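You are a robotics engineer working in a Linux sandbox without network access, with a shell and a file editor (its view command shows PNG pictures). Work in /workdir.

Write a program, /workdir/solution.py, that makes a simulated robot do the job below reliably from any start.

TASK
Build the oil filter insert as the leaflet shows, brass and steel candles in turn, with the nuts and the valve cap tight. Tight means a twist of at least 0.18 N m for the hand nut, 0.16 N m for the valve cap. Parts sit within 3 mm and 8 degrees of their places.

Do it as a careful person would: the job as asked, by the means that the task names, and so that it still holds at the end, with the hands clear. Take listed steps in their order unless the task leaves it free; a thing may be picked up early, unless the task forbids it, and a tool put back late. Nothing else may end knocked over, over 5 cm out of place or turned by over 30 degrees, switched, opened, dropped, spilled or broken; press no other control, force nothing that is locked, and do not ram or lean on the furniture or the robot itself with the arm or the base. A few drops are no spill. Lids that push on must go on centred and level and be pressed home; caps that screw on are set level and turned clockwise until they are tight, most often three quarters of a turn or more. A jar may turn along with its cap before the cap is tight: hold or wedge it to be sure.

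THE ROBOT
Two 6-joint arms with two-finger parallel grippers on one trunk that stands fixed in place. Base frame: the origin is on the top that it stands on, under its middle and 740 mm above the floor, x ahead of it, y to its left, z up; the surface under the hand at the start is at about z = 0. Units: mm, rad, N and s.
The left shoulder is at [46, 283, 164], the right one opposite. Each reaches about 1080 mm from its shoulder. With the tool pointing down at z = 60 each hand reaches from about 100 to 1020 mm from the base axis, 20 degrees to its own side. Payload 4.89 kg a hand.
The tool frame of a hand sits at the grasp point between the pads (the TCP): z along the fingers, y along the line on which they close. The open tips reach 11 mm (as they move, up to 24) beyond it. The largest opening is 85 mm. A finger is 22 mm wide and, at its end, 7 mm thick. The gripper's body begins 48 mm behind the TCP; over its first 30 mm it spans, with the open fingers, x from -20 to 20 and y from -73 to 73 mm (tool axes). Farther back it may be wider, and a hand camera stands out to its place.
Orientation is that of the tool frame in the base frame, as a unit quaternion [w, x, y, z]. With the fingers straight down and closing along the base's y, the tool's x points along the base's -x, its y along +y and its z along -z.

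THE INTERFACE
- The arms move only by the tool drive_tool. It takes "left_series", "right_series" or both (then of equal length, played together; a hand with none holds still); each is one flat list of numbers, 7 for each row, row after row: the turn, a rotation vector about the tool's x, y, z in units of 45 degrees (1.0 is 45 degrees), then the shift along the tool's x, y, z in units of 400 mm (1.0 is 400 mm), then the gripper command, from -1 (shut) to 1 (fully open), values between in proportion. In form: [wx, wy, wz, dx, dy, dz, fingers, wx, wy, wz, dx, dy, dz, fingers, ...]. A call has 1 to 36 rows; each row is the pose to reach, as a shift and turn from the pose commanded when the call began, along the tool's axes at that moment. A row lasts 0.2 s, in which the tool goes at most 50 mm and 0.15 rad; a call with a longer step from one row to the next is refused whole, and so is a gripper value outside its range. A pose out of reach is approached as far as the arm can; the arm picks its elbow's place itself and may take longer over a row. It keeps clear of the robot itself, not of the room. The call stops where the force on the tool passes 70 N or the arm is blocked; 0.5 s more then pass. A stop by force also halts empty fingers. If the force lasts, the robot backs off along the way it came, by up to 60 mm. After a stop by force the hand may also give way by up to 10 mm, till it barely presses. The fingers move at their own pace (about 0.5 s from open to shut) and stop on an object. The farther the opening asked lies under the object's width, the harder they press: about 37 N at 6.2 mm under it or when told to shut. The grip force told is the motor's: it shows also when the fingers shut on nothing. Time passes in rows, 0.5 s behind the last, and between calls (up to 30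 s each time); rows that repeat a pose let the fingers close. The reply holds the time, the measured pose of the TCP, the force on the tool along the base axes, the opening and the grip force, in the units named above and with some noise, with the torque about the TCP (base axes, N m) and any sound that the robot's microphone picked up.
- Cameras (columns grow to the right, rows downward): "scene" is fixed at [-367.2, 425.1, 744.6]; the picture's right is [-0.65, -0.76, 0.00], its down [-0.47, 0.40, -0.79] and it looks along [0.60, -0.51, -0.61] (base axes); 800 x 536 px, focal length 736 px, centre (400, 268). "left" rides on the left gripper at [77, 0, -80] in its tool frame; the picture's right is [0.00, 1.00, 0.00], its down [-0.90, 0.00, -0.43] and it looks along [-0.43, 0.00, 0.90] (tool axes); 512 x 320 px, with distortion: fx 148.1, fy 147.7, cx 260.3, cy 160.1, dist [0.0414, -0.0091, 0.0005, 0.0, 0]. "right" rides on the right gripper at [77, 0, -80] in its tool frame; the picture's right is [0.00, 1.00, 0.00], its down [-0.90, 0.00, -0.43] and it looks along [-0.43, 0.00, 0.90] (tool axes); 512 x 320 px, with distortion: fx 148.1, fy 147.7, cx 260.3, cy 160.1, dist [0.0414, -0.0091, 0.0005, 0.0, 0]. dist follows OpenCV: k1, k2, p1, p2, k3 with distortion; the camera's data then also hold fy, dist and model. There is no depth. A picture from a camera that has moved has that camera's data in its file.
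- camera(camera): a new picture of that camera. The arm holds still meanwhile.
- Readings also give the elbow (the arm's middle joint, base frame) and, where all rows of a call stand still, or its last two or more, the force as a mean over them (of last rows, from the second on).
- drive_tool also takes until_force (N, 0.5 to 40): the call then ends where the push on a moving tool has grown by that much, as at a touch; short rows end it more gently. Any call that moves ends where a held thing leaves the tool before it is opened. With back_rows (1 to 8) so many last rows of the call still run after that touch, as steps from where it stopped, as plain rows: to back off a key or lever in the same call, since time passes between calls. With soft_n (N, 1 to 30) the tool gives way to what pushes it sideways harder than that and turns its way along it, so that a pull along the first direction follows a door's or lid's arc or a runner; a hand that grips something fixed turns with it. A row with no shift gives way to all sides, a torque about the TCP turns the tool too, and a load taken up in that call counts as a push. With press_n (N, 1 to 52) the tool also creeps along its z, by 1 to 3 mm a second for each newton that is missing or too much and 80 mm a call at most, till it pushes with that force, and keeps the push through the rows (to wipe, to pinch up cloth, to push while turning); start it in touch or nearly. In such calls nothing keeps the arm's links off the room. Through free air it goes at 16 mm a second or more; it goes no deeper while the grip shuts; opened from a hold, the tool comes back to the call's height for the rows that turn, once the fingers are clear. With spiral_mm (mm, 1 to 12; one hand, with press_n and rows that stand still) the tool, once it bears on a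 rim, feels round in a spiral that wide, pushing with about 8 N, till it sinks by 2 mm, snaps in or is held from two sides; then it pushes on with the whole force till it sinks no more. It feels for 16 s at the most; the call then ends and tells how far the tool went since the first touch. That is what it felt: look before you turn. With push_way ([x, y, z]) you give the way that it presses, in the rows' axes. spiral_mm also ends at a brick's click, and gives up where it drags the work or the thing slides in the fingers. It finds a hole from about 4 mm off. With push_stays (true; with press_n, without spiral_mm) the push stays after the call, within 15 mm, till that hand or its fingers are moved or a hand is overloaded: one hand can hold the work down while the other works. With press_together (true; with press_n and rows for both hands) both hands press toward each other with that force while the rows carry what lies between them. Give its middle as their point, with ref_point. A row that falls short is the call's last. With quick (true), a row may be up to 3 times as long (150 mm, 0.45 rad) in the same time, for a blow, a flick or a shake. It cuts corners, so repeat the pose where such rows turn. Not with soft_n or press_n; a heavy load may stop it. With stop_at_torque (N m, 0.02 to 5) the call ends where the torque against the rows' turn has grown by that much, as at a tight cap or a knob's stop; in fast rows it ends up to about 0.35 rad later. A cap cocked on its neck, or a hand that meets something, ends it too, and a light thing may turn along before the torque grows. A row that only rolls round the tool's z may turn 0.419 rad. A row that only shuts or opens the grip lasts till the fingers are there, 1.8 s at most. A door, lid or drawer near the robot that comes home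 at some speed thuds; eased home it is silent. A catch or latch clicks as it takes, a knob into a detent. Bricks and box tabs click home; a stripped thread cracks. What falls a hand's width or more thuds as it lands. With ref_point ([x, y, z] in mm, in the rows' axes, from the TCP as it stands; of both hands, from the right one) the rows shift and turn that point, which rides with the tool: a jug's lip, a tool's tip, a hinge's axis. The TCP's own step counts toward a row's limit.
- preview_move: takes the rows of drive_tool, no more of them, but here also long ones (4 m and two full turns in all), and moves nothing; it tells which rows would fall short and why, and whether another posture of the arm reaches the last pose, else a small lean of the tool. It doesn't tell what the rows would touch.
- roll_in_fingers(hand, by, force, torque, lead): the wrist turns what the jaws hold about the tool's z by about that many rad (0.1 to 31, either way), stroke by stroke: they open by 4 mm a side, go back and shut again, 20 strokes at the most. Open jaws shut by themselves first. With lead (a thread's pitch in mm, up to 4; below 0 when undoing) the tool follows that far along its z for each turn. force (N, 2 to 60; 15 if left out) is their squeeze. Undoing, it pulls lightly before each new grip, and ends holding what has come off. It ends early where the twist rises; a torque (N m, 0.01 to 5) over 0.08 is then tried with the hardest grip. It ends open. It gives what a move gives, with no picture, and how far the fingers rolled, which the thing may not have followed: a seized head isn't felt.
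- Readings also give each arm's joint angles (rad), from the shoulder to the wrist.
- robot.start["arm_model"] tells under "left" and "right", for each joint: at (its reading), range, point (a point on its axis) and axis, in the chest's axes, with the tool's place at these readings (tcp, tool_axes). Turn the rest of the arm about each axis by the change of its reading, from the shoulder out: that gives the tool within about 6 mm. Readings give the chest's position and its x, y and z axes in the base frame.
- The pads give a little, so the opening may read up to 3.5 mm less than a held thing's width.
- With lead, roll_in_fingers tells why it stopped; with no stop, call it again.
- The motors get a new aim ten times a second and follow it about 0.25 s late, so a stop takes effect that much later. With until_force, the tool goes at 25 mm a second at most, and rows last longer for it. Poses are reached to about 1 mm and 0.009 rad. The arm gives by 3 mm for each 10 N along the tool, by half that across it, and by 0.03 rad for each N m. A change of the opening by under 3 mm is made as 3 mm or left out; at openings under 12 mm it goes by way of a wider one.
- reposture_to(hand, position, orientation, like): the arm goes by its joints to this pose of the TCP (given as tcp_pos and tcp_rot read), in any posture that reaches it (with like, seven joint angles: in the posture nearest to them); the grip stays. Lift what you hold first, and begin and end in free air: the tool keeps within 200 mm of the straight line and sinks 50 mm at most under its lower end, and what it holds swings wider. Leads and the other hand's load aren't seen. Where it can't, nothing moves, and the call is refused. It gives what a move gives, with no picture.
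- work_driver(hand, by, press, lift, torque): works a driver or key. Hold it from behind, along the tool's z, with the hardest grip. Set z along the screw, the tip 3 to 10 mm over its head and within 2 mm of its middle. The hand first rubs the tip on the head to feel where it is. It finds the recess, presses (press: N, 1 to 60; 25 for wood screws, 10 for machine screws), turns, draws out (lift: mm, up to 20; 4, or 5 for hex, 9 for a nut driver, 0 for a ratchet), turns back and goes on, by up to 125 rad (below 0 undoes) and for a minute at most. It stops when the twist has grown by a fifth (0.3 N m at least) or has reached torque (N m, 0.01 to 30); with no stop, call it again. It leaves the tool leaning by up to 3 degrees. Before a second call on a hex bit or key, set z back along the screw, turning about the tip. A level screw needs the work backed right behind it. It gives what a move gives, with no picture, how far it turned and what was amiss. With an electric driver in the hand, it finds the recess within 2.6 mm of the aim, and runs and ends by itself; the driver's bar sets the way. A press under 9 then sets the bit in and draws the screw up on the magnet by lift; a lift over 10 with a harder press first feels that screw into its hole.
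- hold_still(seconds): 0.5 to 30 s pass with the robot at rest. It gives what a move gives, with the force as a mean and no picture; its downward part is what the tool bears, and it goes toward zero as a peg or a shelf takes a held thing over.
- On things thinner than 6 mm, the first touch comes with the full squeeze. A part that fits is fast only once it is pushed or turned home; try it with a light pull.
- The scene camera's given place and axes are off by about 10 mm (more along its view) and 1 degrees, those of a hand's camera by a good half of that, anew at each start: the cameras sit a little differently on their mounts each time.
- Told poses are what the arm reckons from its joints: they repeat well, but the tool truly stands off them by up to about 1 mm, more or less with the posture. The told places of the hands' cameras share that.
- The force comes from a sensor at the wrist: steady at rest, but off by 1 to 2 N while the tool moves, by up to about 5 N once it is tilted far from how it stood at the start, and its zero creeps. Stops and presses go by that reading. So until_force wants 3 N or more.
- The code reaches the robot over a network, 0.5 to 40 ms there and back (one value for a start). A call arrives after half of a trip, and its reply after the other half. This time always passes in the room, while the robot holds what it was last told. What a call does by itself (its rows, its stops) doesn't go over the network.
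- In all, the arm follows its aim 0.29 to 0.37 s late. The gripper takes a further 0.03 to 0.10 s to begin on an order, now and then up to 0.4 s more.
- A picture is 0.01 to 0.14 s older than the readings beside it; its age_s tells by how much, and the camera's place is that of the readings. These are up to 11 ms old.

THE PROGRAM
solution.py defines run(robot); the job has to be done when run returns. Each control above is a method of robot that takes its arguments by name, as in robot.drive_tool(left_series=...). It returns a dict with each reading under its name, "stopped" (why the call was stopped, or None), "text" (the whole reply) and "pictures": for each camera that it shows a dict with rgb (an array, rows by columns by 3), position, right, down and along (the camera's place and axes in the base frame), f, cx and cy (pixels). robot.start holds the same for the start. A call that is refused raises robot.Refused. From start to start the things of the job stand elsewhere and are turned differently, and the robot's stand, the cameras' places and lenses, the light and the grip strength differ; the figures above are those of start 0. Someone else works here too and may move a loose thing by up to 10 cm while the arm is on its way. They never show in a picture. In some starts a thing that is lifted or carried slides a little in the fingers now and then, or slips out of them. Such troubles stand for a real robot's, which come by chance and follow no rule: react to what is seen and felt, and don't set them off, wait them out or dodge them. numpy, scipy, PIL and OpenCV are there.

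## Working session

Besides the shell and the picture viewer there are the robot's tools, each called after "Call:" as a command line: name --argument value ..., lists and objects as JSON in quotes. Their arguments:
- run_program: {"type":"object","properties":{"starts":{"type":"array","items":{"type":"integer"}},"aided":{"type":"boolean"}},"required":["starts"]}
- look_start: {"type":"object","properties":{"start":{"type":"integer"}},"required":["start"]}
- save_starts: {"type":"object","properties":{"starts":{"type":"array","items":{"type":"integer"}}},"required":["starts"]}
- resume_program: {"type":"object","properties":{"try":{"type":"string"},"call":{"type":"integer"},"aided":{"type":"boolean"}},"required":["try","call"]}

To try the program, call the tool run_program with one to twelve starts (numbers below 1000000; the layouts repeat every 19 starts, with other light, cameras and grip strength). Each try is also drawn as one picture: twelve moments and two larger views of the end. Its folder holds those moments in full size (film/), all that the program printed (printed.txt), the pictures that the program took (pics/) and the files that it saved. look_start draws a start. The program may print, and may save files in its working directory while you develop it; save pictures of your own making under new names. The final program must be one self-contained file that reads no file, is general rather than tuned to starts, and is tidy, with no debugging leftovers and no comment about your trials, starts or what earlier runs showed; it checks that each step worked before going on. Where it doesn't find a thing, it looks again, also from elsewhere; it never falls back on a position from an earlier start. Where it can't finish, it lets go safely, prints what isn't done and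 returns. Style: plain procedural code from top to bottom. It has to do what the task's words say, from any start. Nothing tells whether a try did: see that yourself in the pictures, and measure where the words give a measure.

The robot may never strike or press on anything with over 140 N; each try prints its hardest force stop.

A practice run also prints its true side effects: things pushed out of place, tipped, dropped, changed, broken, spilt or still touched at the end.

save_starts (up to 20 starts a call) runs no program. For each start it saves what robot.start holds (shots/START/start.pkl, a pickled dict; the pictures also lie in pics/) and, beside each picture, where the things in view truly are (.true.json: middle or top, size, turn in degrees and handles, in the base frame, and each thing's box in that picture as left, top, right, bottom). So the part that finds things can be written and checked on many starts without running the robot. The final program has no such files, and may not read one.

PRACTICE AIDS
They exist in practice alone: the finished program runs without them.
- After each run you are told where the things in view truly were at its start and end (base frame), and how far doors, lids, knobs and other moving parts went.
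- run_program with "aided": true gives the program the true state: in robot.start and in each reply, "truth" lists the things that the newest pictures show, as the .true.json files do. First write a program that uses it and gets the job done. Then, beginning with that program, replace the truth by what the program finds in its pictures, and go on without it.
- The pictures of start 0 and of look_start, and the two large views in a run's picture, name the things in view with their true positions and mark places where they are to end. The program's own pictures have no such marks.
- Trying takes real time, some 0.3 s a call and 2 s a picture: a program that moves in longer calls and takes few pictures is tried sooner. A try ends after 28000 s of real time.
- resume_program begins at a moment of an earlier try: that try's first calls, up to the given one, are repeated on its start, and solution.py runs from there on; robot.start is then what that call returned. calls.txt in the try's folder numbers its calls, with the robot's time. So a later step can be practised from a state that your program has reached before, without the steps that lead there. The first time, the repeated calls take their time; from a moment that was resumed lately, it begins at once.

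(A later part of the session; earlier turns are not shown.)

View /workdir/dev/sc2.png

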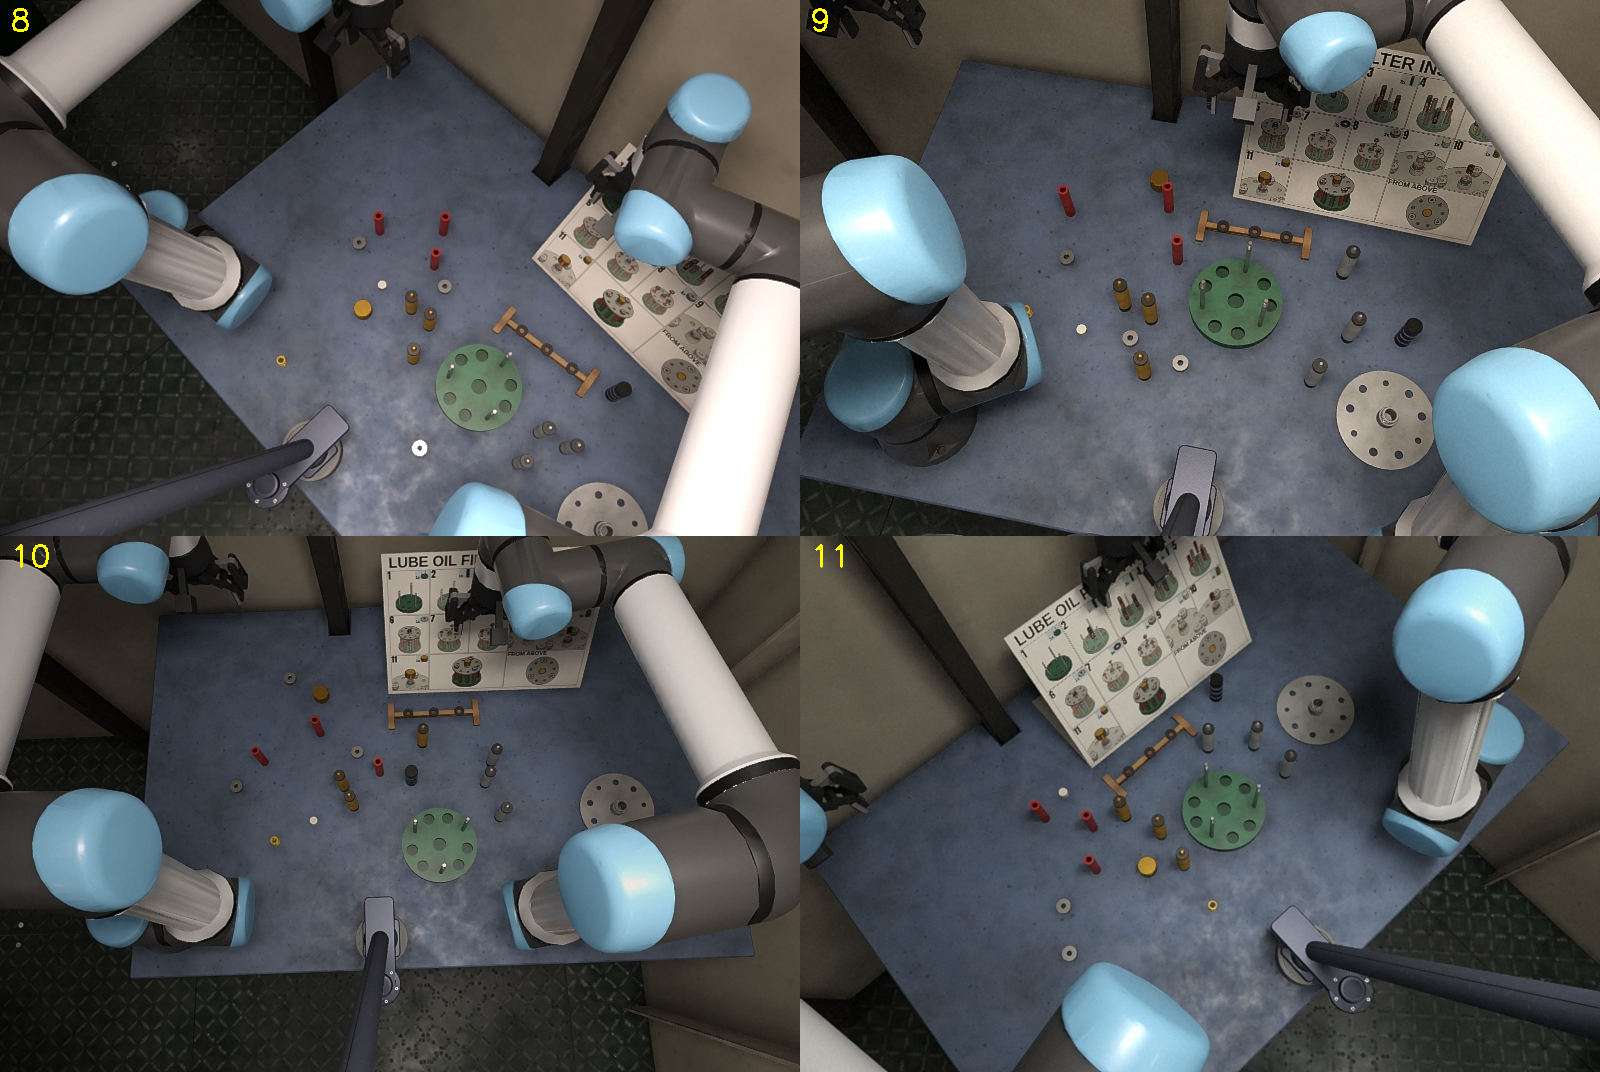

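View /workdir/dev/sc3.png

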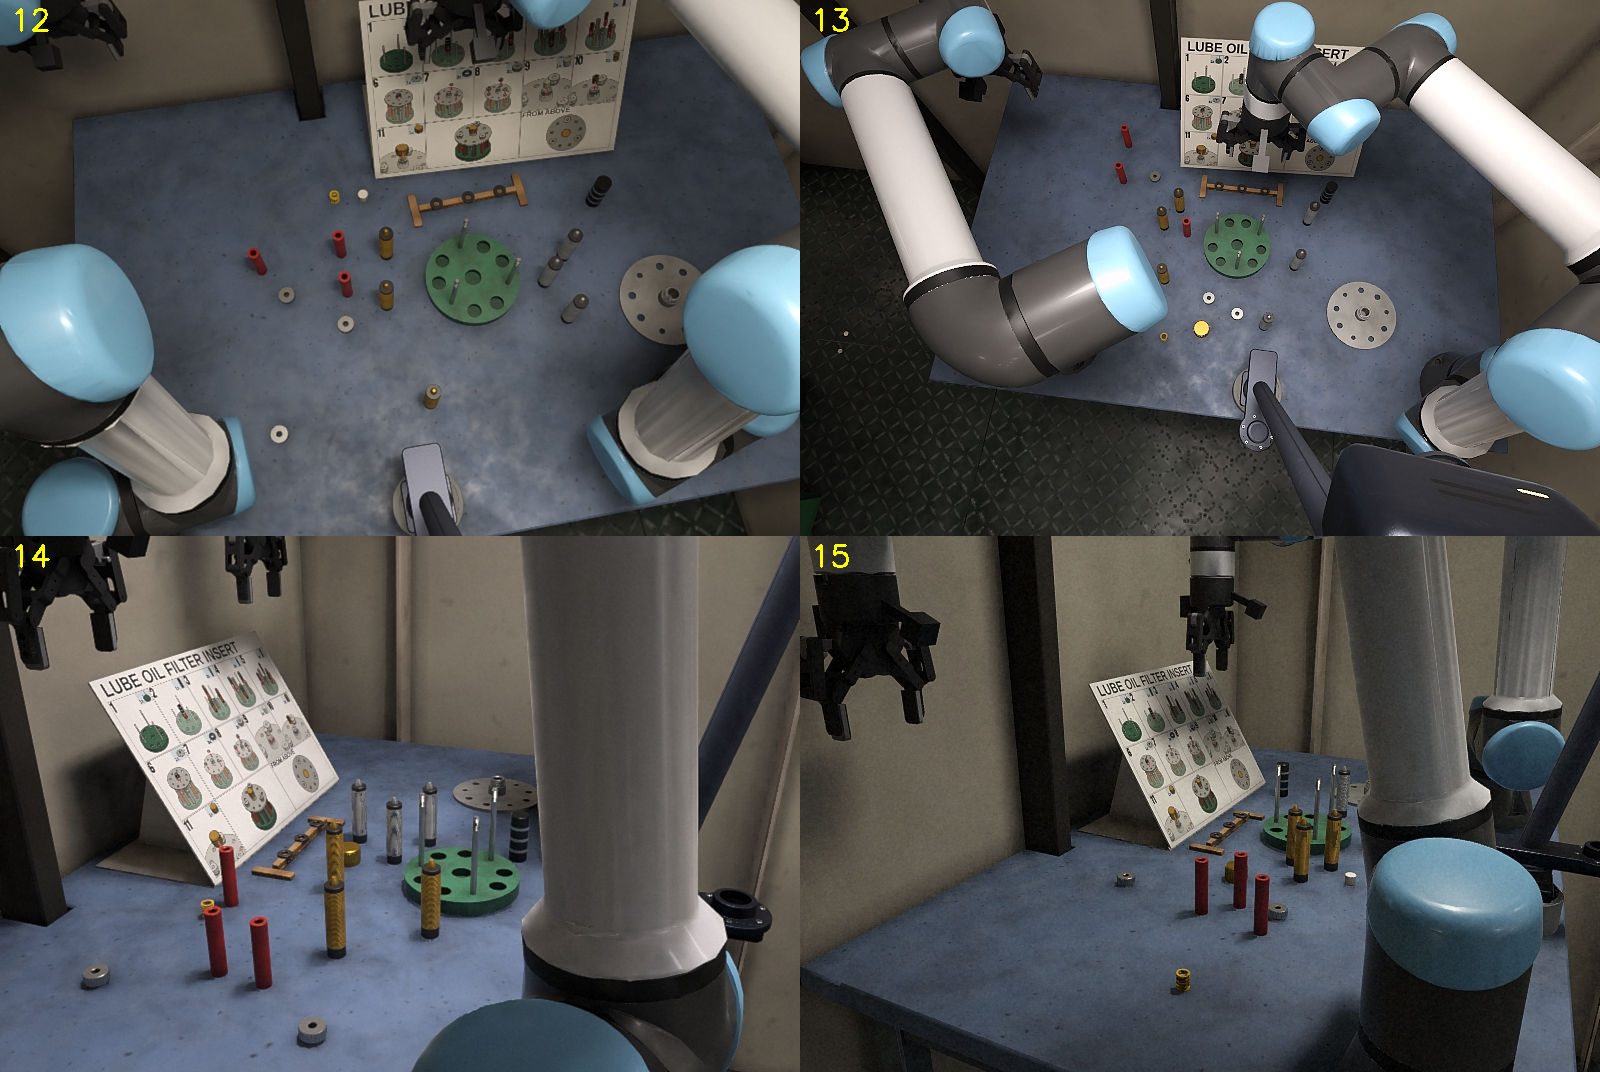

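```bash
cd /workdir; cat > dev/common0.py <<'EOF'
import numpy as np, cv2, pickle, time
from scipy.spatial.transform import Rotation as Rot
S={}
def note(r):
    S['r']=r
    return r
def pose(h):
    r=S['r']; q=r[h+'_tcp_rot']
    return np.array(r[h+'_tcp_pos'],float), Rot.from_quat([q[1],q[2],q[3],q[0]]).as_matrix()
DOWN=np.diag([-1.,1,-1])
def Rz(a): return Rot.from_euler('z',a,degrees=True).as_matrix()
def Ry(a): return Rot.from_euler('y',a,degrees=True).as_matrix()
def move(robot,h,p,R,g=1.0,step=45,**kw):
    p0,R0=pose(h)
    d=R0.T@(np.array(p,float)-p0); w=Rot.from_matrix(R0.T@R).as_rotvec()
    n=int(max(1,np.ceil(np.linalg.norm(d)/step),np.ceil(np.linalg.norm(w)/0.14)))
    rows=[]
    for i in range(1,n+1): rows+=list(w*i/n/(np.pi/4))+list(d*i/n/400)+[g]
    t=time.time()
    r=note(robot.drive_tool(**{h+'_series':[float(x) for x in rows]},**kw))
    print('move',h,np.round(p,1),'->',r[h+'_tcp_pos'],r['stopped'],list(r['pictures']),'clock',r['clock'],'real %.1f'%(time.time()-t))
    return r
def snap(robot,c,name):
    t=time.time()
    r=note(robot.camera(camera=c)); print('snap real %.1f'%(time.time()-t))
    pickle.dump(r,open(name+'.pkl','wb'))
    return r
EOF
cat dev/common0.py > solution.py; cat >> solution.py <<'EOF'
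def run(robot):
    note(robot.start)
    r=move(robot,'right',[400,-200,320],DOWN)
    print(r['text'])
    r=snap(robot,'right','a0'); print(r['text'], r.keys())
    for i,(y,x,z) in enumerate([(-280,490,240),(-170,490,240),(-70,490,240),(-70,450,175),(-170,450,175),(-280,450,175)]):
        move(robot,'right',[x,y,z],Ry(-20)@DOWN)
        snap(robot,'right','l%d'%i)
    move(robot,'right',[350,-200,320],DOWN)
    move(robot,'right',[370,-119,170],DOWN)
    snap(robot,'right','b0')
    move(robot,'right',[330,-448,170],DOWN)
    move(robot,'right',[330,-448,60],DOWN)
    snap(robot,'right','p0')
    move(robot,'right',[330,-448,300],DOWN)
    snap(robot,'scene','s0')
EOF
```

```text
(no output)
```

Call:
run_program --starts '[0]' --aided true

```text
start 0: the program crashed; ended at 1 s after 2 calls; force stops 0; side effects: none; picture: runs/003_start0/film.png
truly, at the start (base frame, mm): filter base middle [309.0, -119.0, 63.0], turned -96.0 degrees; magnet core middle [448.0, -292.0, 35.0], turned 142.0 degrees; brass filter candle middle [232.0, 3.0, 50.0], turned -91.0 degrees; steel filter candle middle [307.0, -290.0, 50.0], turned -99.0 degrees; brass filter candle middle [312.0, 20.0, 50.0], turned -65.0 degrees; steel filter candle middle [244.0, -238.0, 50.0], turned -105.0 degrees; brass filter candle middle [401.0, -8.0, 50.0], turned -94.0 degrees; steel filter candle middle [378.0, -308.0, 50.0], turned -68.0 degrees; spacer tube middle [508.0, -26.0, 39.0], turned -118.0 degrees; thick washer middle [455.0, -104.0, 16.0], turned -93.0 degrees; spacer tube middle [300.0, 65.0, 39.0], turned -61.0 degrees; thick washer middle [452.0, -159.0, 16.0], turned -93.0 degrees; spacer tube middle [325.0, 232.0, 39.0], turned -96.0 degrees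; thick washer middle [449.0, -213.0, 16.0], turned -93.0 degrees; filter top plate middle [256.0, -448.0, 17.0], turned 154.0 degrees; valve poppet middle [186.0, 13.0, 8.0], turned -67.0 degrees
truly, at the end (base frame, mm): filter base middle [309.0, -119.0, 63.0], turned -96.0 degrees; magnet core middle [448.0, -292.0, 35.0], turned 142.0 degrees; brass filter candle middle [232.0, 3.0, 50.0], turned -91.0 degrees; steel filter candle middle [307.0, -290.0, 50.0], turned -99.0 degrees; brass filter candle middle [312.0, 20.0, 50.0], turned -65.0 degrees; steel filter candle middle [244.0, -238.0, 50.0], turned -105.0 degrees; brass filter candle middle [401.0, -8.0, 50.0], turned -94.0 degrees; steel filter candle middle [378.0, -308.0, 50.0], turned -68.0 degrees; spacer tube middle [508.0, -26.0, 39.0], turned -118.0 degrees; thick washer middle [455.0, -104.0, 16.0], turned -93.0 degrees; spacer tube middle [300.0, 65.0, 39.0], turned -61.0 degrees; thick washer middle [452.0, -159.0, 16.0], turned -93.0 degrees; spacer tube middle [325.0, 232.0, 39.0], turned -96.0 degrees; thick washer middle [449.0, -213.0, 16.0], turned -93.0 degrees; filter top plate middle [256.0, -448.0, 17.0], turned 154.0 degrees; valve poppet middle [186.0, 13.0, 8.0], turned -67.0 degrees
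move right [ 400 -200  320] -> [399.9, -200.4, 320.2] None [] clock 1.3 real 0.7
clock: 1.3
left_tcp_pos: [506.5, 239.6, 342.9]
left_tcp_rot: [-0.001, 0.0, 1.0, -0.001]
left_wrist_force: [0.0, 0.3, -0.4]
left_moment: [-0.03, 0.0, -0.01]
left_width: 85.2
left_finger_force: 0.1
left_joint angles: [0.101, -0.068, 0.0, 1.646, 1.578, 1.569, 0.101]
left_elbow: [31.0, 416.1, 588.0]
right_tcp_pos: [399.9, -200.4, 320.2]
right_tcp_rot: [0.002, 0.002, 1.0, 0.0]
right_wrist_force: [-0.2, 0.4, -0.1]
right_moment: [-0.05, -0.02, -0.01]
right_width: 85.2
right_finger_force: 0.2
right_joint angles: [0.237, -0.264, 0.0, 1.866, 1.606, 1.571, 0.239]
right_elbow: [-49.0, -438.9, 574.0]
right joints allow a turn about the tool's z of: [2.793, -3.142]
chest position: [-0.1, -0.0, 164.0]
chest axes: [[1.0, -0.0001, 0.0], [0.0001, 1.0, 0.0], [0.0, 0.0, 1.0]]
snap real 0.4
taken dict_keys(['stopped', 'text', 'taken', 'truth', 'pictures'])
Traceback (most recent call last):
  File "solution.py", line 34, in run
    move(robot,'right',[x,y,z],Ry(-20)@DOWN)
    ~~~~^^^^^^^^^^^^^^^^^^^^^^^^^^^^^^^^^^^^
  File "solution.py", line 14, in move
    p0,R0=pose(h)
          ~~~~^^^
  File "solution.py", line 8, in pose
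    r=S['r']; q=r[h+'_tcp_rot']
                ~^^^^^^^^^^^^^^
KeyError: 'right_tcp_rot'
```

```bash
cd /workdir; sed -i "s/r=note(robot.camera(camera=c)); print/r=robot.camera(camera=c); r['state']=S['r']; print/" dev/common0.py solution.py; cat runs/003_start0/calls.txt; ls runs/003_start0 runs/003_start0/*
```

```text
1 1.3 s drive_tool
2 1.4 s camera
runs/003_start0/a0.pkl
runs/003_start0/calls.txt
runs/003_start0/film.png
runs/003_start0/printed.txt
runs/003_start0/solution.py

runs/003_start0:
a0.pkl
calls.txt
film
film.png
pics
printed.txt
solution.py

runs/003_start0/film:
00_0s.png
01_0s.png
02_0s.png
03_0s.png
04_0s.png
05_0s.png
06_1s.png
07_1s.png
08_1s.png
09_1s.png
10_1s.png
11_1s.png

runs/003_start0/pics:
000_left.json
000_left.png
000_right.json
000_right.png
000_scene.json
000_scene.png
002_right.json
002_right.png
```

Call:
run_program --starts '[0]' --aided true

```text
start 0: the program ran to its end; ended at 19 s after 22 calls; force stops 0; side effects: none; picture: runs/004_start0/film.png
truly, at the start (base frame, mm): filter base middle [309.0, -119.0, 63.0], turned -96.0 degrees; magnet core middle [448.0, -292.0, 35.0], turned 142.0 degrees; brass filter candle middle [232.0, 3.0, 50.0], turned -91.0 degrees; steel filter candle middle [307.0, -290.0, 50.0], turned -99.0 degrees; brass filter candle middle [312.0, 20.0, 50.0], turned -65.0 degrees; steel filter candle middle [244.0, -238.0, 50.0], turned -105.0 degrees; brass filter candle middle [401.0, -8.0, 50.0], turned -94.0 degrees; steel filter candle middle [378.0, -308.0, 50.0], turned -68.0 degrees; spacer tube middle [508.0, -26.0, 39.0], turned -118.0 degrees; thick washer middle [455.0, -104.0, 16.0], turned -93.0 degrees; spacer tube middle [300.0, 65.0, 39.0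], turned -61.0 degrees; thick washer middle [452.0, -159.0, 16.0], turned -93.0 degrees; spacer tube middle [325.0, 232.0, 39.0], turned -96.0 degrees; thick washer middle [449.0, -213.0, 16.0], turned -93.0 degrees; filter top plate middle [256.0, -448.0, 17.0], turned 154.0 degrees; valve poppet middle [186.0, 13.0, 8.0], turned -67.0 degrees
truly, at the end (base frame, mm): filter base middle [309.0, -119.0, 63.0], turned -96.0 degrees; magnet core middle [448.0, -292.0, 35.0], turned 142.0 degrees; brass filter candle middle [232.0, 3.0, 50.0], turned -91.0 degrees; steel filter candle middle [307.0, -290.0, 50.0], turned -99.0 degrees; brass filter candle middle [312.0, 20.0, 50.0], turned -65.0 degrees; steel filter candle middle [244.0, -238.0, 50.0], turned -105.0 degrees; brass filter candle middle [401.0, -8.0, 50.0], turned -94.0 degrees; steel filter candle middle [378.0, -308.0, 50.0], turned -68.0 degrees; spacer tube middle [508.0, -26.0, 39.0], turned -118.0 degrees; thick washer middle [455.0, -104.0, 16.0], turned -93.0 degrees; spacer tube middle [300.0, 65.0, 39.0], turned -61.0 degrees; thick washer middle [452.0, -159.0, 16.0], turned -93.0 degrees; spacer tube middle [325.0, 232.0, 39.0], turned -96.0 degrees; thick washer middle [449.0, -213.0, 16.0], turned -93.0 degrees; filter top plate middle [256.0, -448.0, 17.0], turned 154.0 degrees; valve poppet middle [186.0, 13.0, 8.0], turned -67.0 degrees
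move right [ 400 -200  320] -> [399.8, -200.3, 320.1] None [] clock 1.3 real 0.6
clock: 1.3
left_tcp_pos: [506.5, 239.5, 342.9]
left_tcp_rot: [-0.001, 0.0, 1.0, -0.001]
left_wrist_force: [0.2, 0.1, -0.2]
left_moment: [-0.02, 0.03, 0.0]
left_width: 85.2
left_finger_force: 0.1
left_joint angles: [0.101, -0.068, 0.0, 1.646, 1.578, 1.569, 0.101]
left_elbow: [31.0, 416.1, 588.0]
right_tcp_pos: [399.8, -200.3, 320.1]
right_tcp_rot: [0.002, 0.002, 1.0, 0.0]
right_wrist_force: [-0.1, 0.3, -0.2]
right_moment: [-0.04, -0.02, -0.01]
right_width: 85.2
right_finger_force: 0.2
right_joint angles: [0.237, -0.264, 0.0, 1.866, 1.606, 1.571, 0.241]
right_elbow: [-49.0, -438.9, 574.0]
right joints allow a turn about the tool's z of: [2.793, -3.142]
chest position: [-0.1, -0.0, 164.0]
chest axes: [[1.0, -0.0001, 0.0], [0.0001, 1.0, 0.0], [0.0, 0.0, 1.0]]
snap real 0.4
taken dict_keys(['stopped', 'text', 'taken', 'truth', 'pictures', 'state'])
move right [ 490 -280  240] -> [489.9, -279.2, 240.1] None [] clock 2.9 real 0.7
snap real 0.4
move right [ 490 -170  240] -> [490.3, -170.0, 239.1] None [] clock 4.2 real 0.6
snap real 0.4
move right [490 -70 240] -> [489.7, -69.8, 240.4] None [] clock 5.7 real 0.7
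snap real 0.5
move right [450 -70 175] -> [449.8, -70.3, 175.5] None [] clock 6.9 real 0.5
snap real 0.3
move right [ 450 -170  175] -> [450.4, -169.7, 175.0] None [] clock 8.2 real 0.6
snap real 0.4
move right [ 450 -280  175] -> [450.0, -280.4, 175.2] None [] clock 9.6 real 0.6
snap real 0.3
move right [ 350 -200  320] -> [349.5, -200.0, 319.4] None [] clock 11.3 real 0.8
move right [ 370 -119  170] -> [370.2, -119.1, 170.0] None [] clock 12.8 real 0.8
snap real 0.8
move right [ 330 -448  170] -> [328.1, -446.7, 169.4] None [] clock 15.2 real 1.1
move right [ 330 -448   60] -> [330.7, -449.3, 60.5] None [] clock 16.5 real 0.6
snap real 0.5
move right [ 330 -448  300] -> [329.7, -448.6, 300.0] None [] clock 18.6 real 1.0
snap real 0.6
```

```bash
cd /workdir; python3 -c "
import pickle,cv2,numpy as np
def L(n):
    r=pickle.load(open(f'runs/004_start0/{n}.pkl','rb')); return list(r['pictures'].values())[0]['rgb'][:,:,::-1]
up=lambda a,k:cv2.resize(a,None,fx=k,fy=k,interpolation=cv2.INTER_CUBIC)
cv2.imwrite('dev/v1.png',up(np.vstack([L('l1')[::-1,::-1],L('l4')[::-1,::-1]]),2.5))
cv2.imwrite('dev/v2.png',up(np.vstack([L('b0'),L('p0')]),2.5))
"
```

```text
(no output)
```

View /workdir/dev/v1.png

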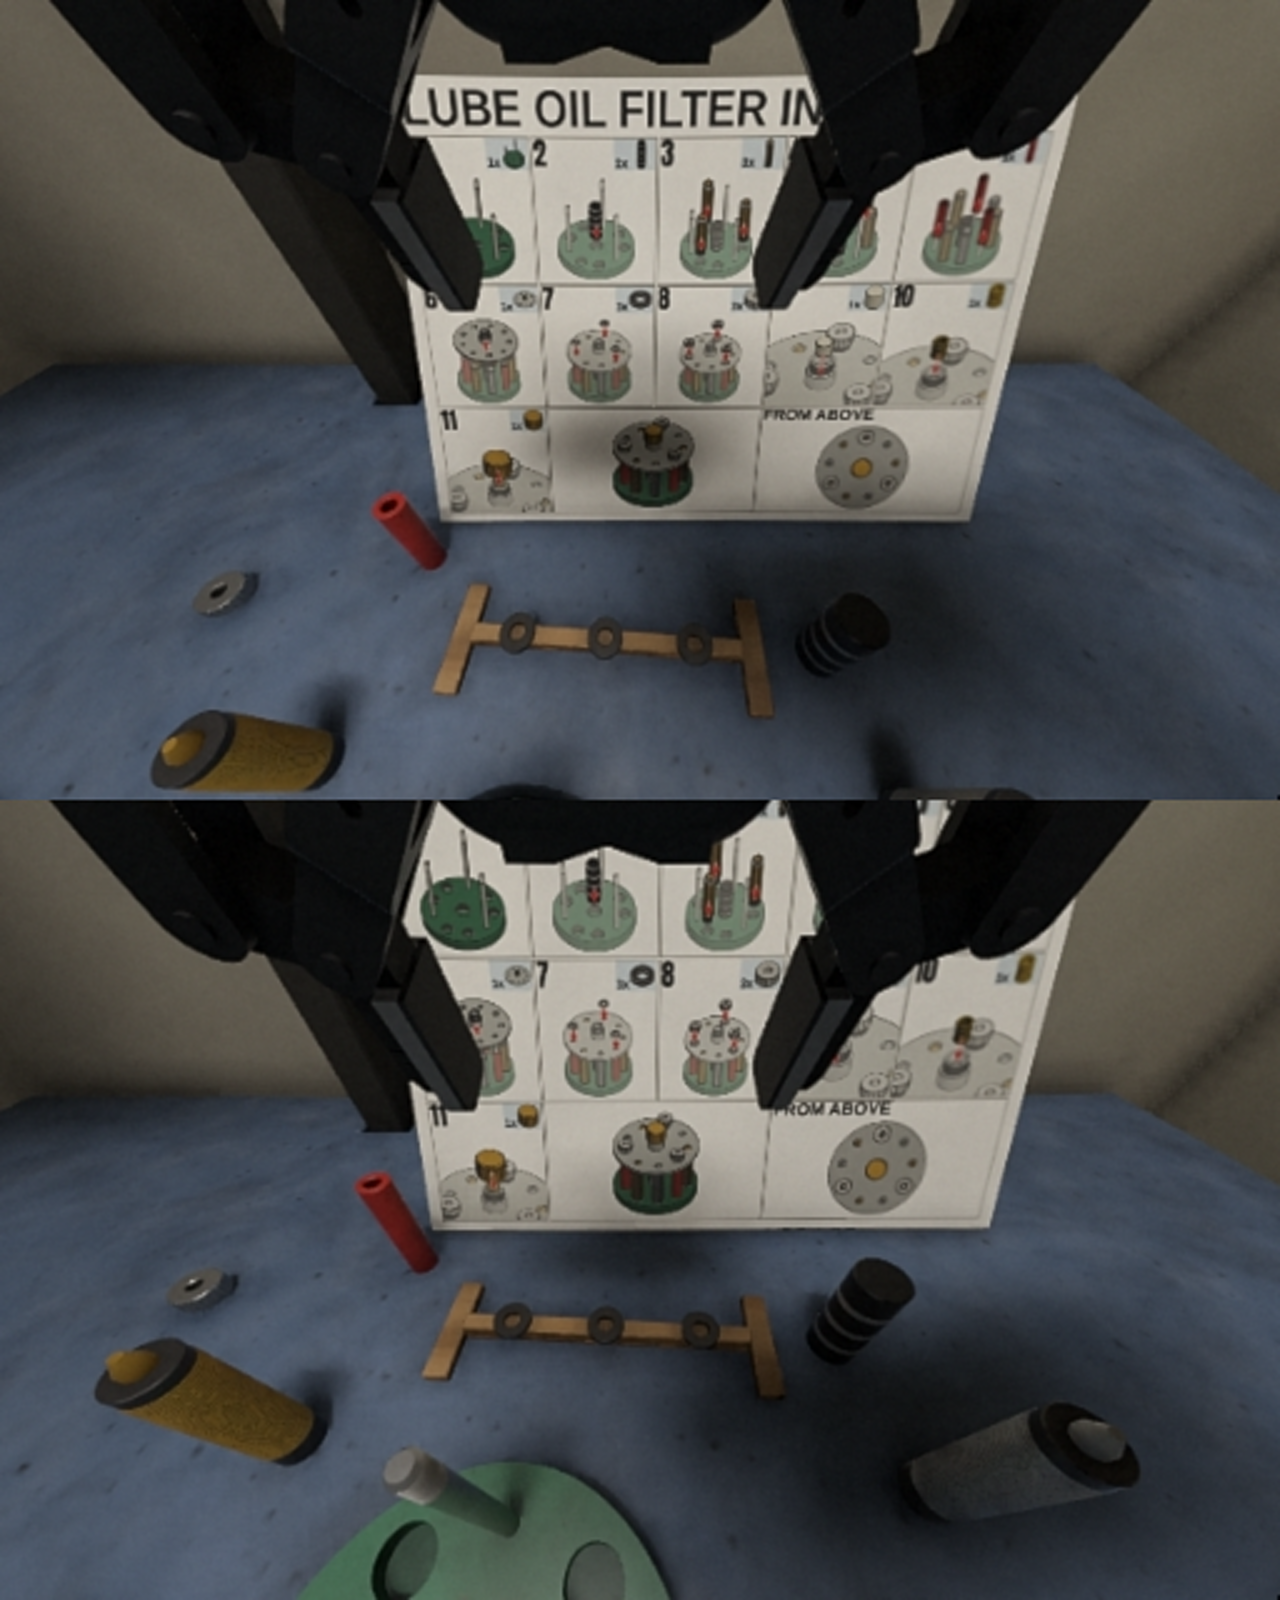

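View /workdir/dev/v2.png

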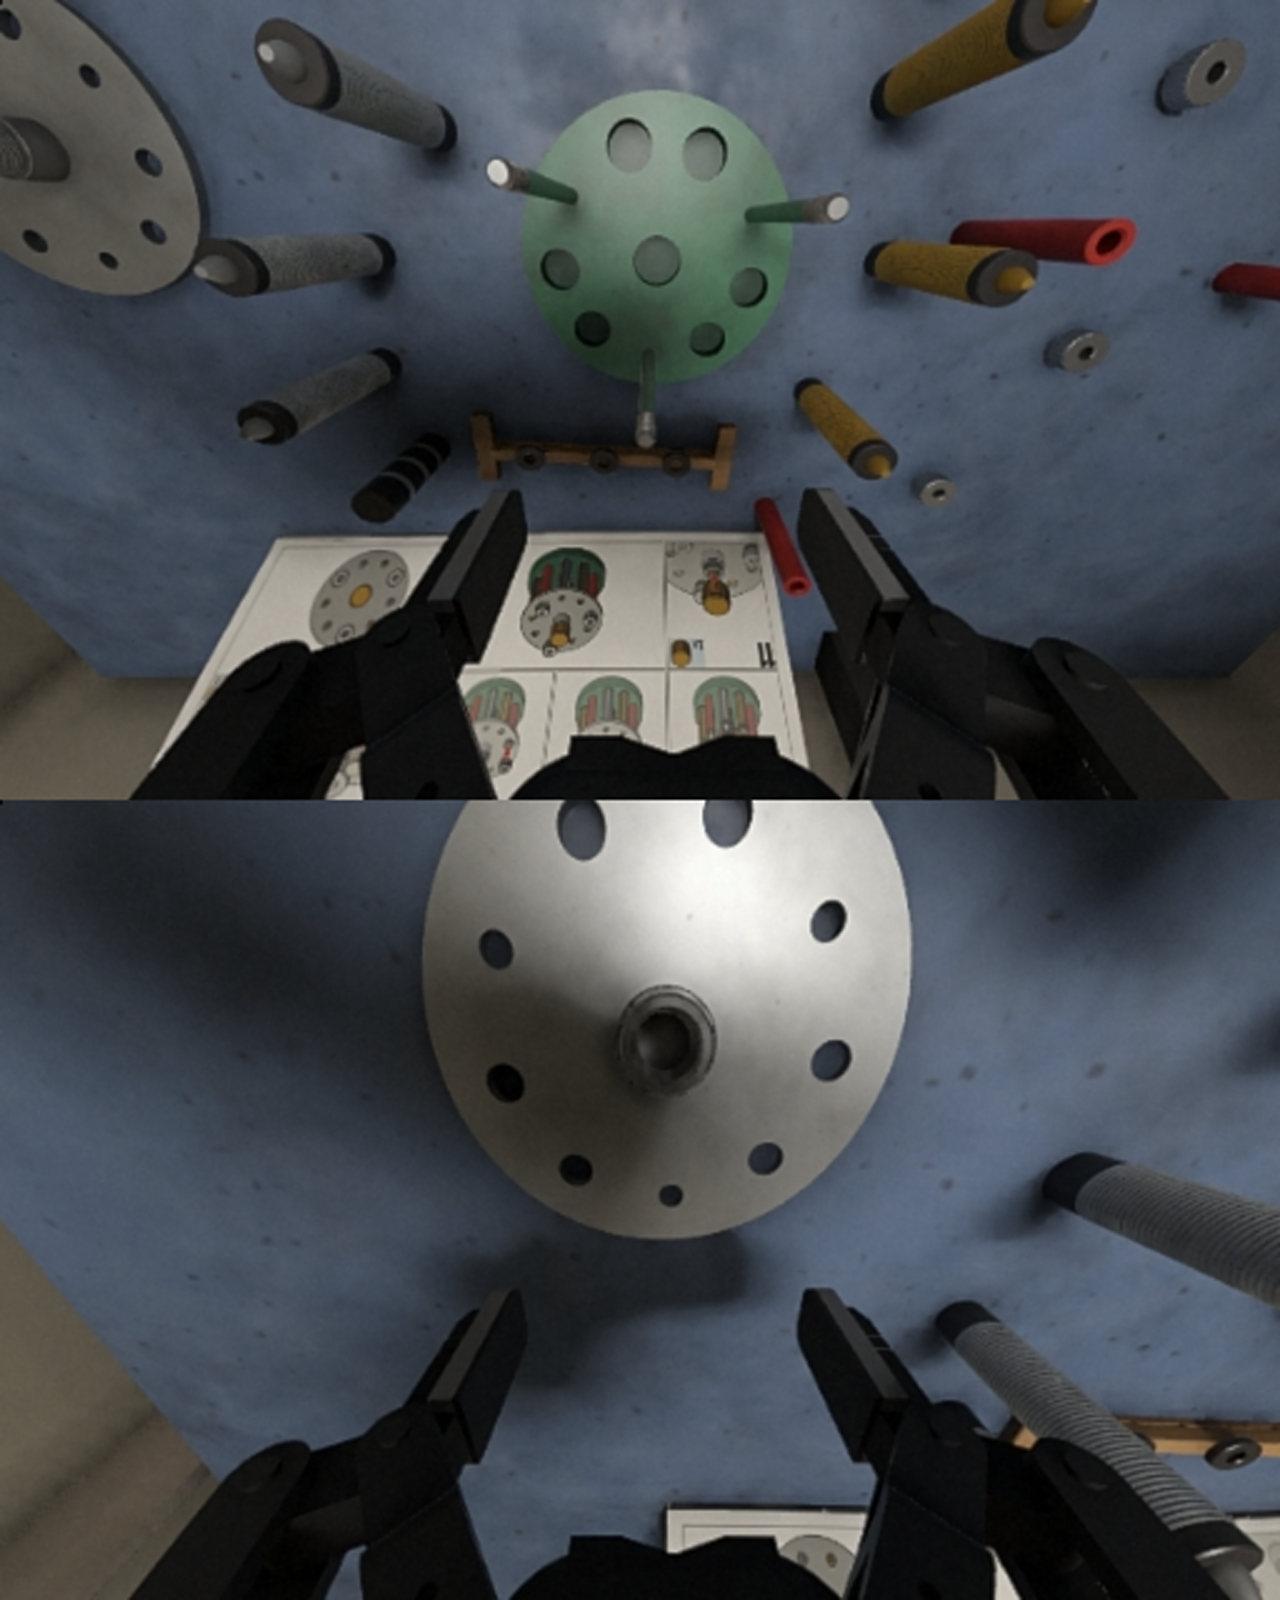

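```bash
cd /workdir; cat > dev/geo.py <<'EOF'
import numpy as np, cv2, pickle
def load(path):
    r=pickle.load(open(path,'rb')); p=list(r['pictures'].values())[0]; return p,r
def K(p): return np.array([[p['f'],0,p['cx']],[0,p.get('fy',p['f']),p['cy']],[0,0,1.]])
def RC(p): return np.array([p['right'],p['down'],p['along']]).T
def ray(p,uv):
    n=cv2.undistortPointsIter(np.array(uv,float).reshape(-1,1,2),K(p),np.array(p.get('dist',[0]*5),float),None,None,(3,50,1e-9)).reshape(-1,2)
    return np.c_[n,np.ones(len(n))]@RC(p).T
def onz(p,uv,z=0):
    d=ray(p,uv); return p['position']+d*((z-p['position'][2])/d[:,2:])
def tri(obs):
    A=np.zeros((3,3));b=np.zeros(3)
    for p,uv in obs:
        d=ray(p,uv)[0]; d/=np.linalg.norm(d); M=np.eye(3)-np.outer(d,d); A+=M;b+=M@p['position']
    return np.linalg.solve(A,b)
up=lambda a,k:cv2.resize(np.ascontiguousarray(a),None,fx=k,fy=k,interpolation=cv2.INTER_CUBIC)
EOF
python3 -c "
import sys; sys.path.insert(0,'dev')
from geo import *
p,_=load('runs/004_start0/l1.pkl')
f=lambda x,y:(511-x/2.5,319-y/2.5)
print(onz(p,[f(441,521),f(970,521),f(375,404),f(420,402),f(50,366),f(1095,365)]))
d=pickle.load(open('shots/0/start.pkl','rb'))['pictures']
print(tri([(p,f(1080,75)),(d['scene'],(395,28))]), tri([(p,f(415,75)),(d['left'],(104,258))]))
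"
```

```text
[[ 540.27960758  -16.89032783    0.        ]
 [ 542.81890248 -446.74952021    0.        ]
 [ 675.37434322  101.49588616    0.        ]
 [ 678.54569943   55.53636637    0.        ]
 [ 736.24884324  497.54599309    0.        ]
 [ 741.96409057 -717.01275789    0.        ]]
[ 661.6054975  -427.77219998  264.7327745 ] [700.49436153 -34.38238415 259.74981442]
```

```bash
cd /workdir; sed -i "s/^    print('move'.*$/    if r['stopped'] or np.linalg.norm(np.array(r[h+'_tcp_pos'])-p)>3: print('move',h,np.round(p,1),'->',r[h+'_tcp_pos'],r['stopped'])/; s/; print('snap real.*$//" dev/common0.py
python3 - <<'EOF'
s=open('/workdir/dev/common0.py').read()
s=s.replace("""    rows=[]
    for i in range(1,n+1): rows+=list(w*i/n/(np.pi/4))+list(d*i/n/400)+[g]""","""    rows=[]
    for i in list(range(1,n+1))+[n]: rows+=list(w*i/n/(np.pi/4))+list(d*i/n/400)+[g]""")
open('/workdir/dev/common0.py','w').write(s)
EOF
cat dev/common0.py > solution.py; cat >> solution.py <<'EOF'
def run(robot):
    note(robot.start)
    move(robot,'left',[400,430,330],DOWN)
    move(robot,'right',[450,-200,330],DOWN)
    R=Ry(-62)@DOWN
    move(robot,'right',[550,-200,300],R)
    for i,(y,f) in enumerate([(-145,.85),(-232,.85),(-318,.85),(-318,.58),(-145,.58)]):
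        aim=np.array([540+140*f,y,265*f])
        move(robot,'right',aim-32*R[:,2],R)
        snap(robot,'right','l%d'%i)
    move(robot,'right',[550,-200,300],R)
    move(robot,'right',[400,-200,300],DOWN)
    k=0
    for yaw,z,off in [(0,150,30),(0,150,70),(0,230,0),(70,150,40),(140,150,40),(140,230,0),(-70,150,40),(-130,150,40)]:
        if yaw==-70: move(robot,'right',[349,-119,230],Rz(30)@DOWN)
        c=np.array([309,-119,z])+Rz(yaw)@[off,0,0]
        move(robot,'right',c,Rz(yaw)@DOWN); snap(robot,'right','b%d'%k); k+=1
    move(robot,'right',[349,-119,230],DOWN)
    for k,(c,yaw) in enumerate([((300,-448,70),0),((256,-410,70),80),((256,-448,110),80),((330,-330,125),80),((400,-280,125),0),((460,-159,60),0)]):
        p,_=pose('right')
        move(robot,'right',[p[0],p[1],200],pose('right')[1]); move(robot,'right',[c[0],c[1],200],Rz(yaw)@DOWN)
        if k==5: c=(460,-159,90)
        move(robot,'right',c,Rz(yaw)@DOWN); snap(robot,'right','p%d'%k)
    move(robot,'right',[460,-159,250],DOWN)
    move(robot,'right',[380,-430,330],DOWN)
    for k,(c,yaw) in enumerate([((430,330,260),0),((430,100,260),0),((250,100,260),0),((230,0,150),-40),((200,100,150),-90),((420,120,120),0),((330,200,260),100)]):
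        move(robot,'left',c,Rz(yaw)@DOWN); r=snap(robot,'left','s%d'%k)
        print([(t['name'],t['centre'],t['size']) for t in r['truth'] if t['name'] in('hand nut','valve spring','valve cap') or 'rack' in t['name']])
EOF
```

```text
(no output)
```

Call:
run_program --starts '[0]' --aided true

```text
start 0: the program ran to its end; ended at 92 s after 73 calls; force stops 0; side effects: none; picture: runs/005_start0/film.png
truly, at the start (base frame, mm): filter base middle [309.0, -119.0, 63.0], turned -96.0 degrees; magnet core middle [448.0, -292.0, 35.0], turned 142.0 degrees; brass filter candle middle [232.0, 3.0, 50.0], turned -91.0 degrees; steel filter candle middle [307.0, -290.0, 50.0], turned -99.0 degrees; brass filter candle middle [312.0, 20.0, 50.0], turned -65.0 degrees; steel filter candle middle [244.0, -238.0, 50.0], turned -105.0 degrees; brass filter candle middle [401.0, -8.0, 50.0], turned -94.0 degrees; steel filter candle middle [378.0, -308.0, 50.0], turned -68.0 degrees; spacer tube middle [508.0, -26.0, 39.0], turned -118.0 degrees; thick washer middle [455.0, -104.0, 16.0], turned -93.0 degrees; spacer tube middle [300.0, 65.0, 39.0], turned -61.0 degrees; thick washer middle [452.0, -159.0, 16.0], turned -93.0 degrees; spacer tube middle [325.0, 232.0, 39.0], turned -96.0 degrees; thick washer middle [449.0, -213.0, 16.0], turned -93.0 degrees; filter top plate middle [256.0, -448.0, 17.0], turned 154.0 degrees; valve poppet middle [186.0, 13.0, 8.0], turned -67.0 degrees
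truly, at the end (base frame, mm): filter base middle [309.0, -119.0, 63.0], turned -96.0 degrees; magnet core middle [448.0, -292.0, 35.0], turned 142.0 degrees; brass filter candle middle [232.0, 3.0, 50.0], turned -91.0 degrees; steel filter candle middle [307.0, -290.0, 50.0], turned -99.0 degrees; brass filter candle middle [312.0, 20.0, 50.0], turned -65.0 degrees; steel filter candle middle [244.0, -238.0, 50.0], turned -105.0 degrees; brass filter candle middle [401.0, -8.0, 50.0], turned -94.0 degrees; steel filter candle middle [378.0, -308.0, 50.0], turned -68.0 degrees; spacer tube middle [508.0, -26.0, 39.0], turned -118.0 degrees; thick washer middle [455.0, -104.0, 16.0], turned -93.0 degrees; spacer tube middle [300.0, 65.0, 39.0], turned -61.0 degrees; thick washer middle [452.0, -159.0, 16.0], turned -93.0 degrees; spacer tube middle [325.0, 232.0, 39.0], turned -96.0 degrees; thick washer middle [449.0, -213.0, 16.0], turned -93.0 degrees; filter top plate middle [231.0, -497.0, 17.0], turned 153.0 degrees; valve poppet middle [186.0, 13.0, 8.0], turned -67.0 degrees
move right [ 256 -410  200] -> [259.6, -413.8, 200.1] None
move right [ 256 -410   70] -> [259.2, -413.6, 164.8] None
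move right [ 256 -448  200] -> [258.7, -413.3, 200.4] None
move right [ 256 -448  110] -> [259.0, -413.3, 198.3] None
[]
[]
[]
[]
[]
[]
[]
```

```bash
cd /workdir; python3 -c "
import sys; sys.path.insert(0,'dev')
from geo import *
L=lambda n:load(f'runs/005_start0/{n}.pkl')[0]['rgb'][:,:,::-1]
c=lambda n:L(n)[::-1,::-1][40:290,110:400]
cv2.imwrite('dev/v1.png',up(np.vstack([np.hstack([c('l1'),c('l2')]),np.hstack([c('l4'),c('l3')])]),2.6))
cv2.imwrite('dev/v2.png',up(np.vstack([np.hstack([L('s0'),L('s2')]),np.hstack([L('s3'),L('s4')]),np.hstack([L('s5'),L('s6')])]),1.5))
for k in range(7):
  print([t['name'][:9] for t in load(f'runs/005_start0/s{k}.pkl')[1]['truth']])
"
```

```text
['filter ba', 'magnet co', 'brass fil', 'steel fil', 'brass fil', 'steel fil', 'brass fil', 'steel fil', 'spacer tu', 'thick was', 'spacer tu', 'thick was', 'spacer tu', 'thick was', 'filter to', 'valve pop']
['filter ba', 'magnet co', 'brass fil', 'steel fil', 'brass fil', 'steel fil', 'brass fil', 'steel fil', 'spacer tu', 'thick was', 'spacer tu', 'thick was', 'spacer tu', 'thick was', 'filter to', 'valve pop']
['filter ba', 'magnet co', 'brass fil', 'steel fil', 'brass fil', 'steel fil', 'brass fil', 'steel fil', 'spacer tu', 'thick was', 'spacer tu', 'thick was', 'spacer tu', 'thick was', 'filter to', 'valve pop']
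['filter ba', 'magnet co', 'brass fil', 'steel fil', 'brass fil', 'steel fil', 'brass fil', 'steel fil', 'spacer tu', 'thick was', 'spacer tu', 'thick was', 'spacer tu', 'thick was', 'filter to', 'valve pop']
['filter ba', 'magnet co', 'brass fil', 'steel fil', 'brass fil', 'steel fil', 'brass fil', 'steel fil', 'spacer tu', 'thick was', 'spacer tu', 'thick was', 'spacer tu', 'thick was', 'filter to', 'valve pop']
['filter ba', 'magnet co', 'brass fil', 'steel fil', 'brass fil', 'steel fil', 'brass fil', 'steel fil', 'spacer tu', 'thick was', 'spacer tu', 'thick was', 'spacer tu', 'thick was', 'filter to', 'valve pop']
['filter ba', 'magnet co', 'brass fil', 'steel fil', 'brass fil', 'steel fil', 'brass fil', 'steel fil', 'spacer tu', 'thick was', 'spacer tu', 'thick was', 'spacer tu', 'thick was', 'filter to', 'valve pop']
```

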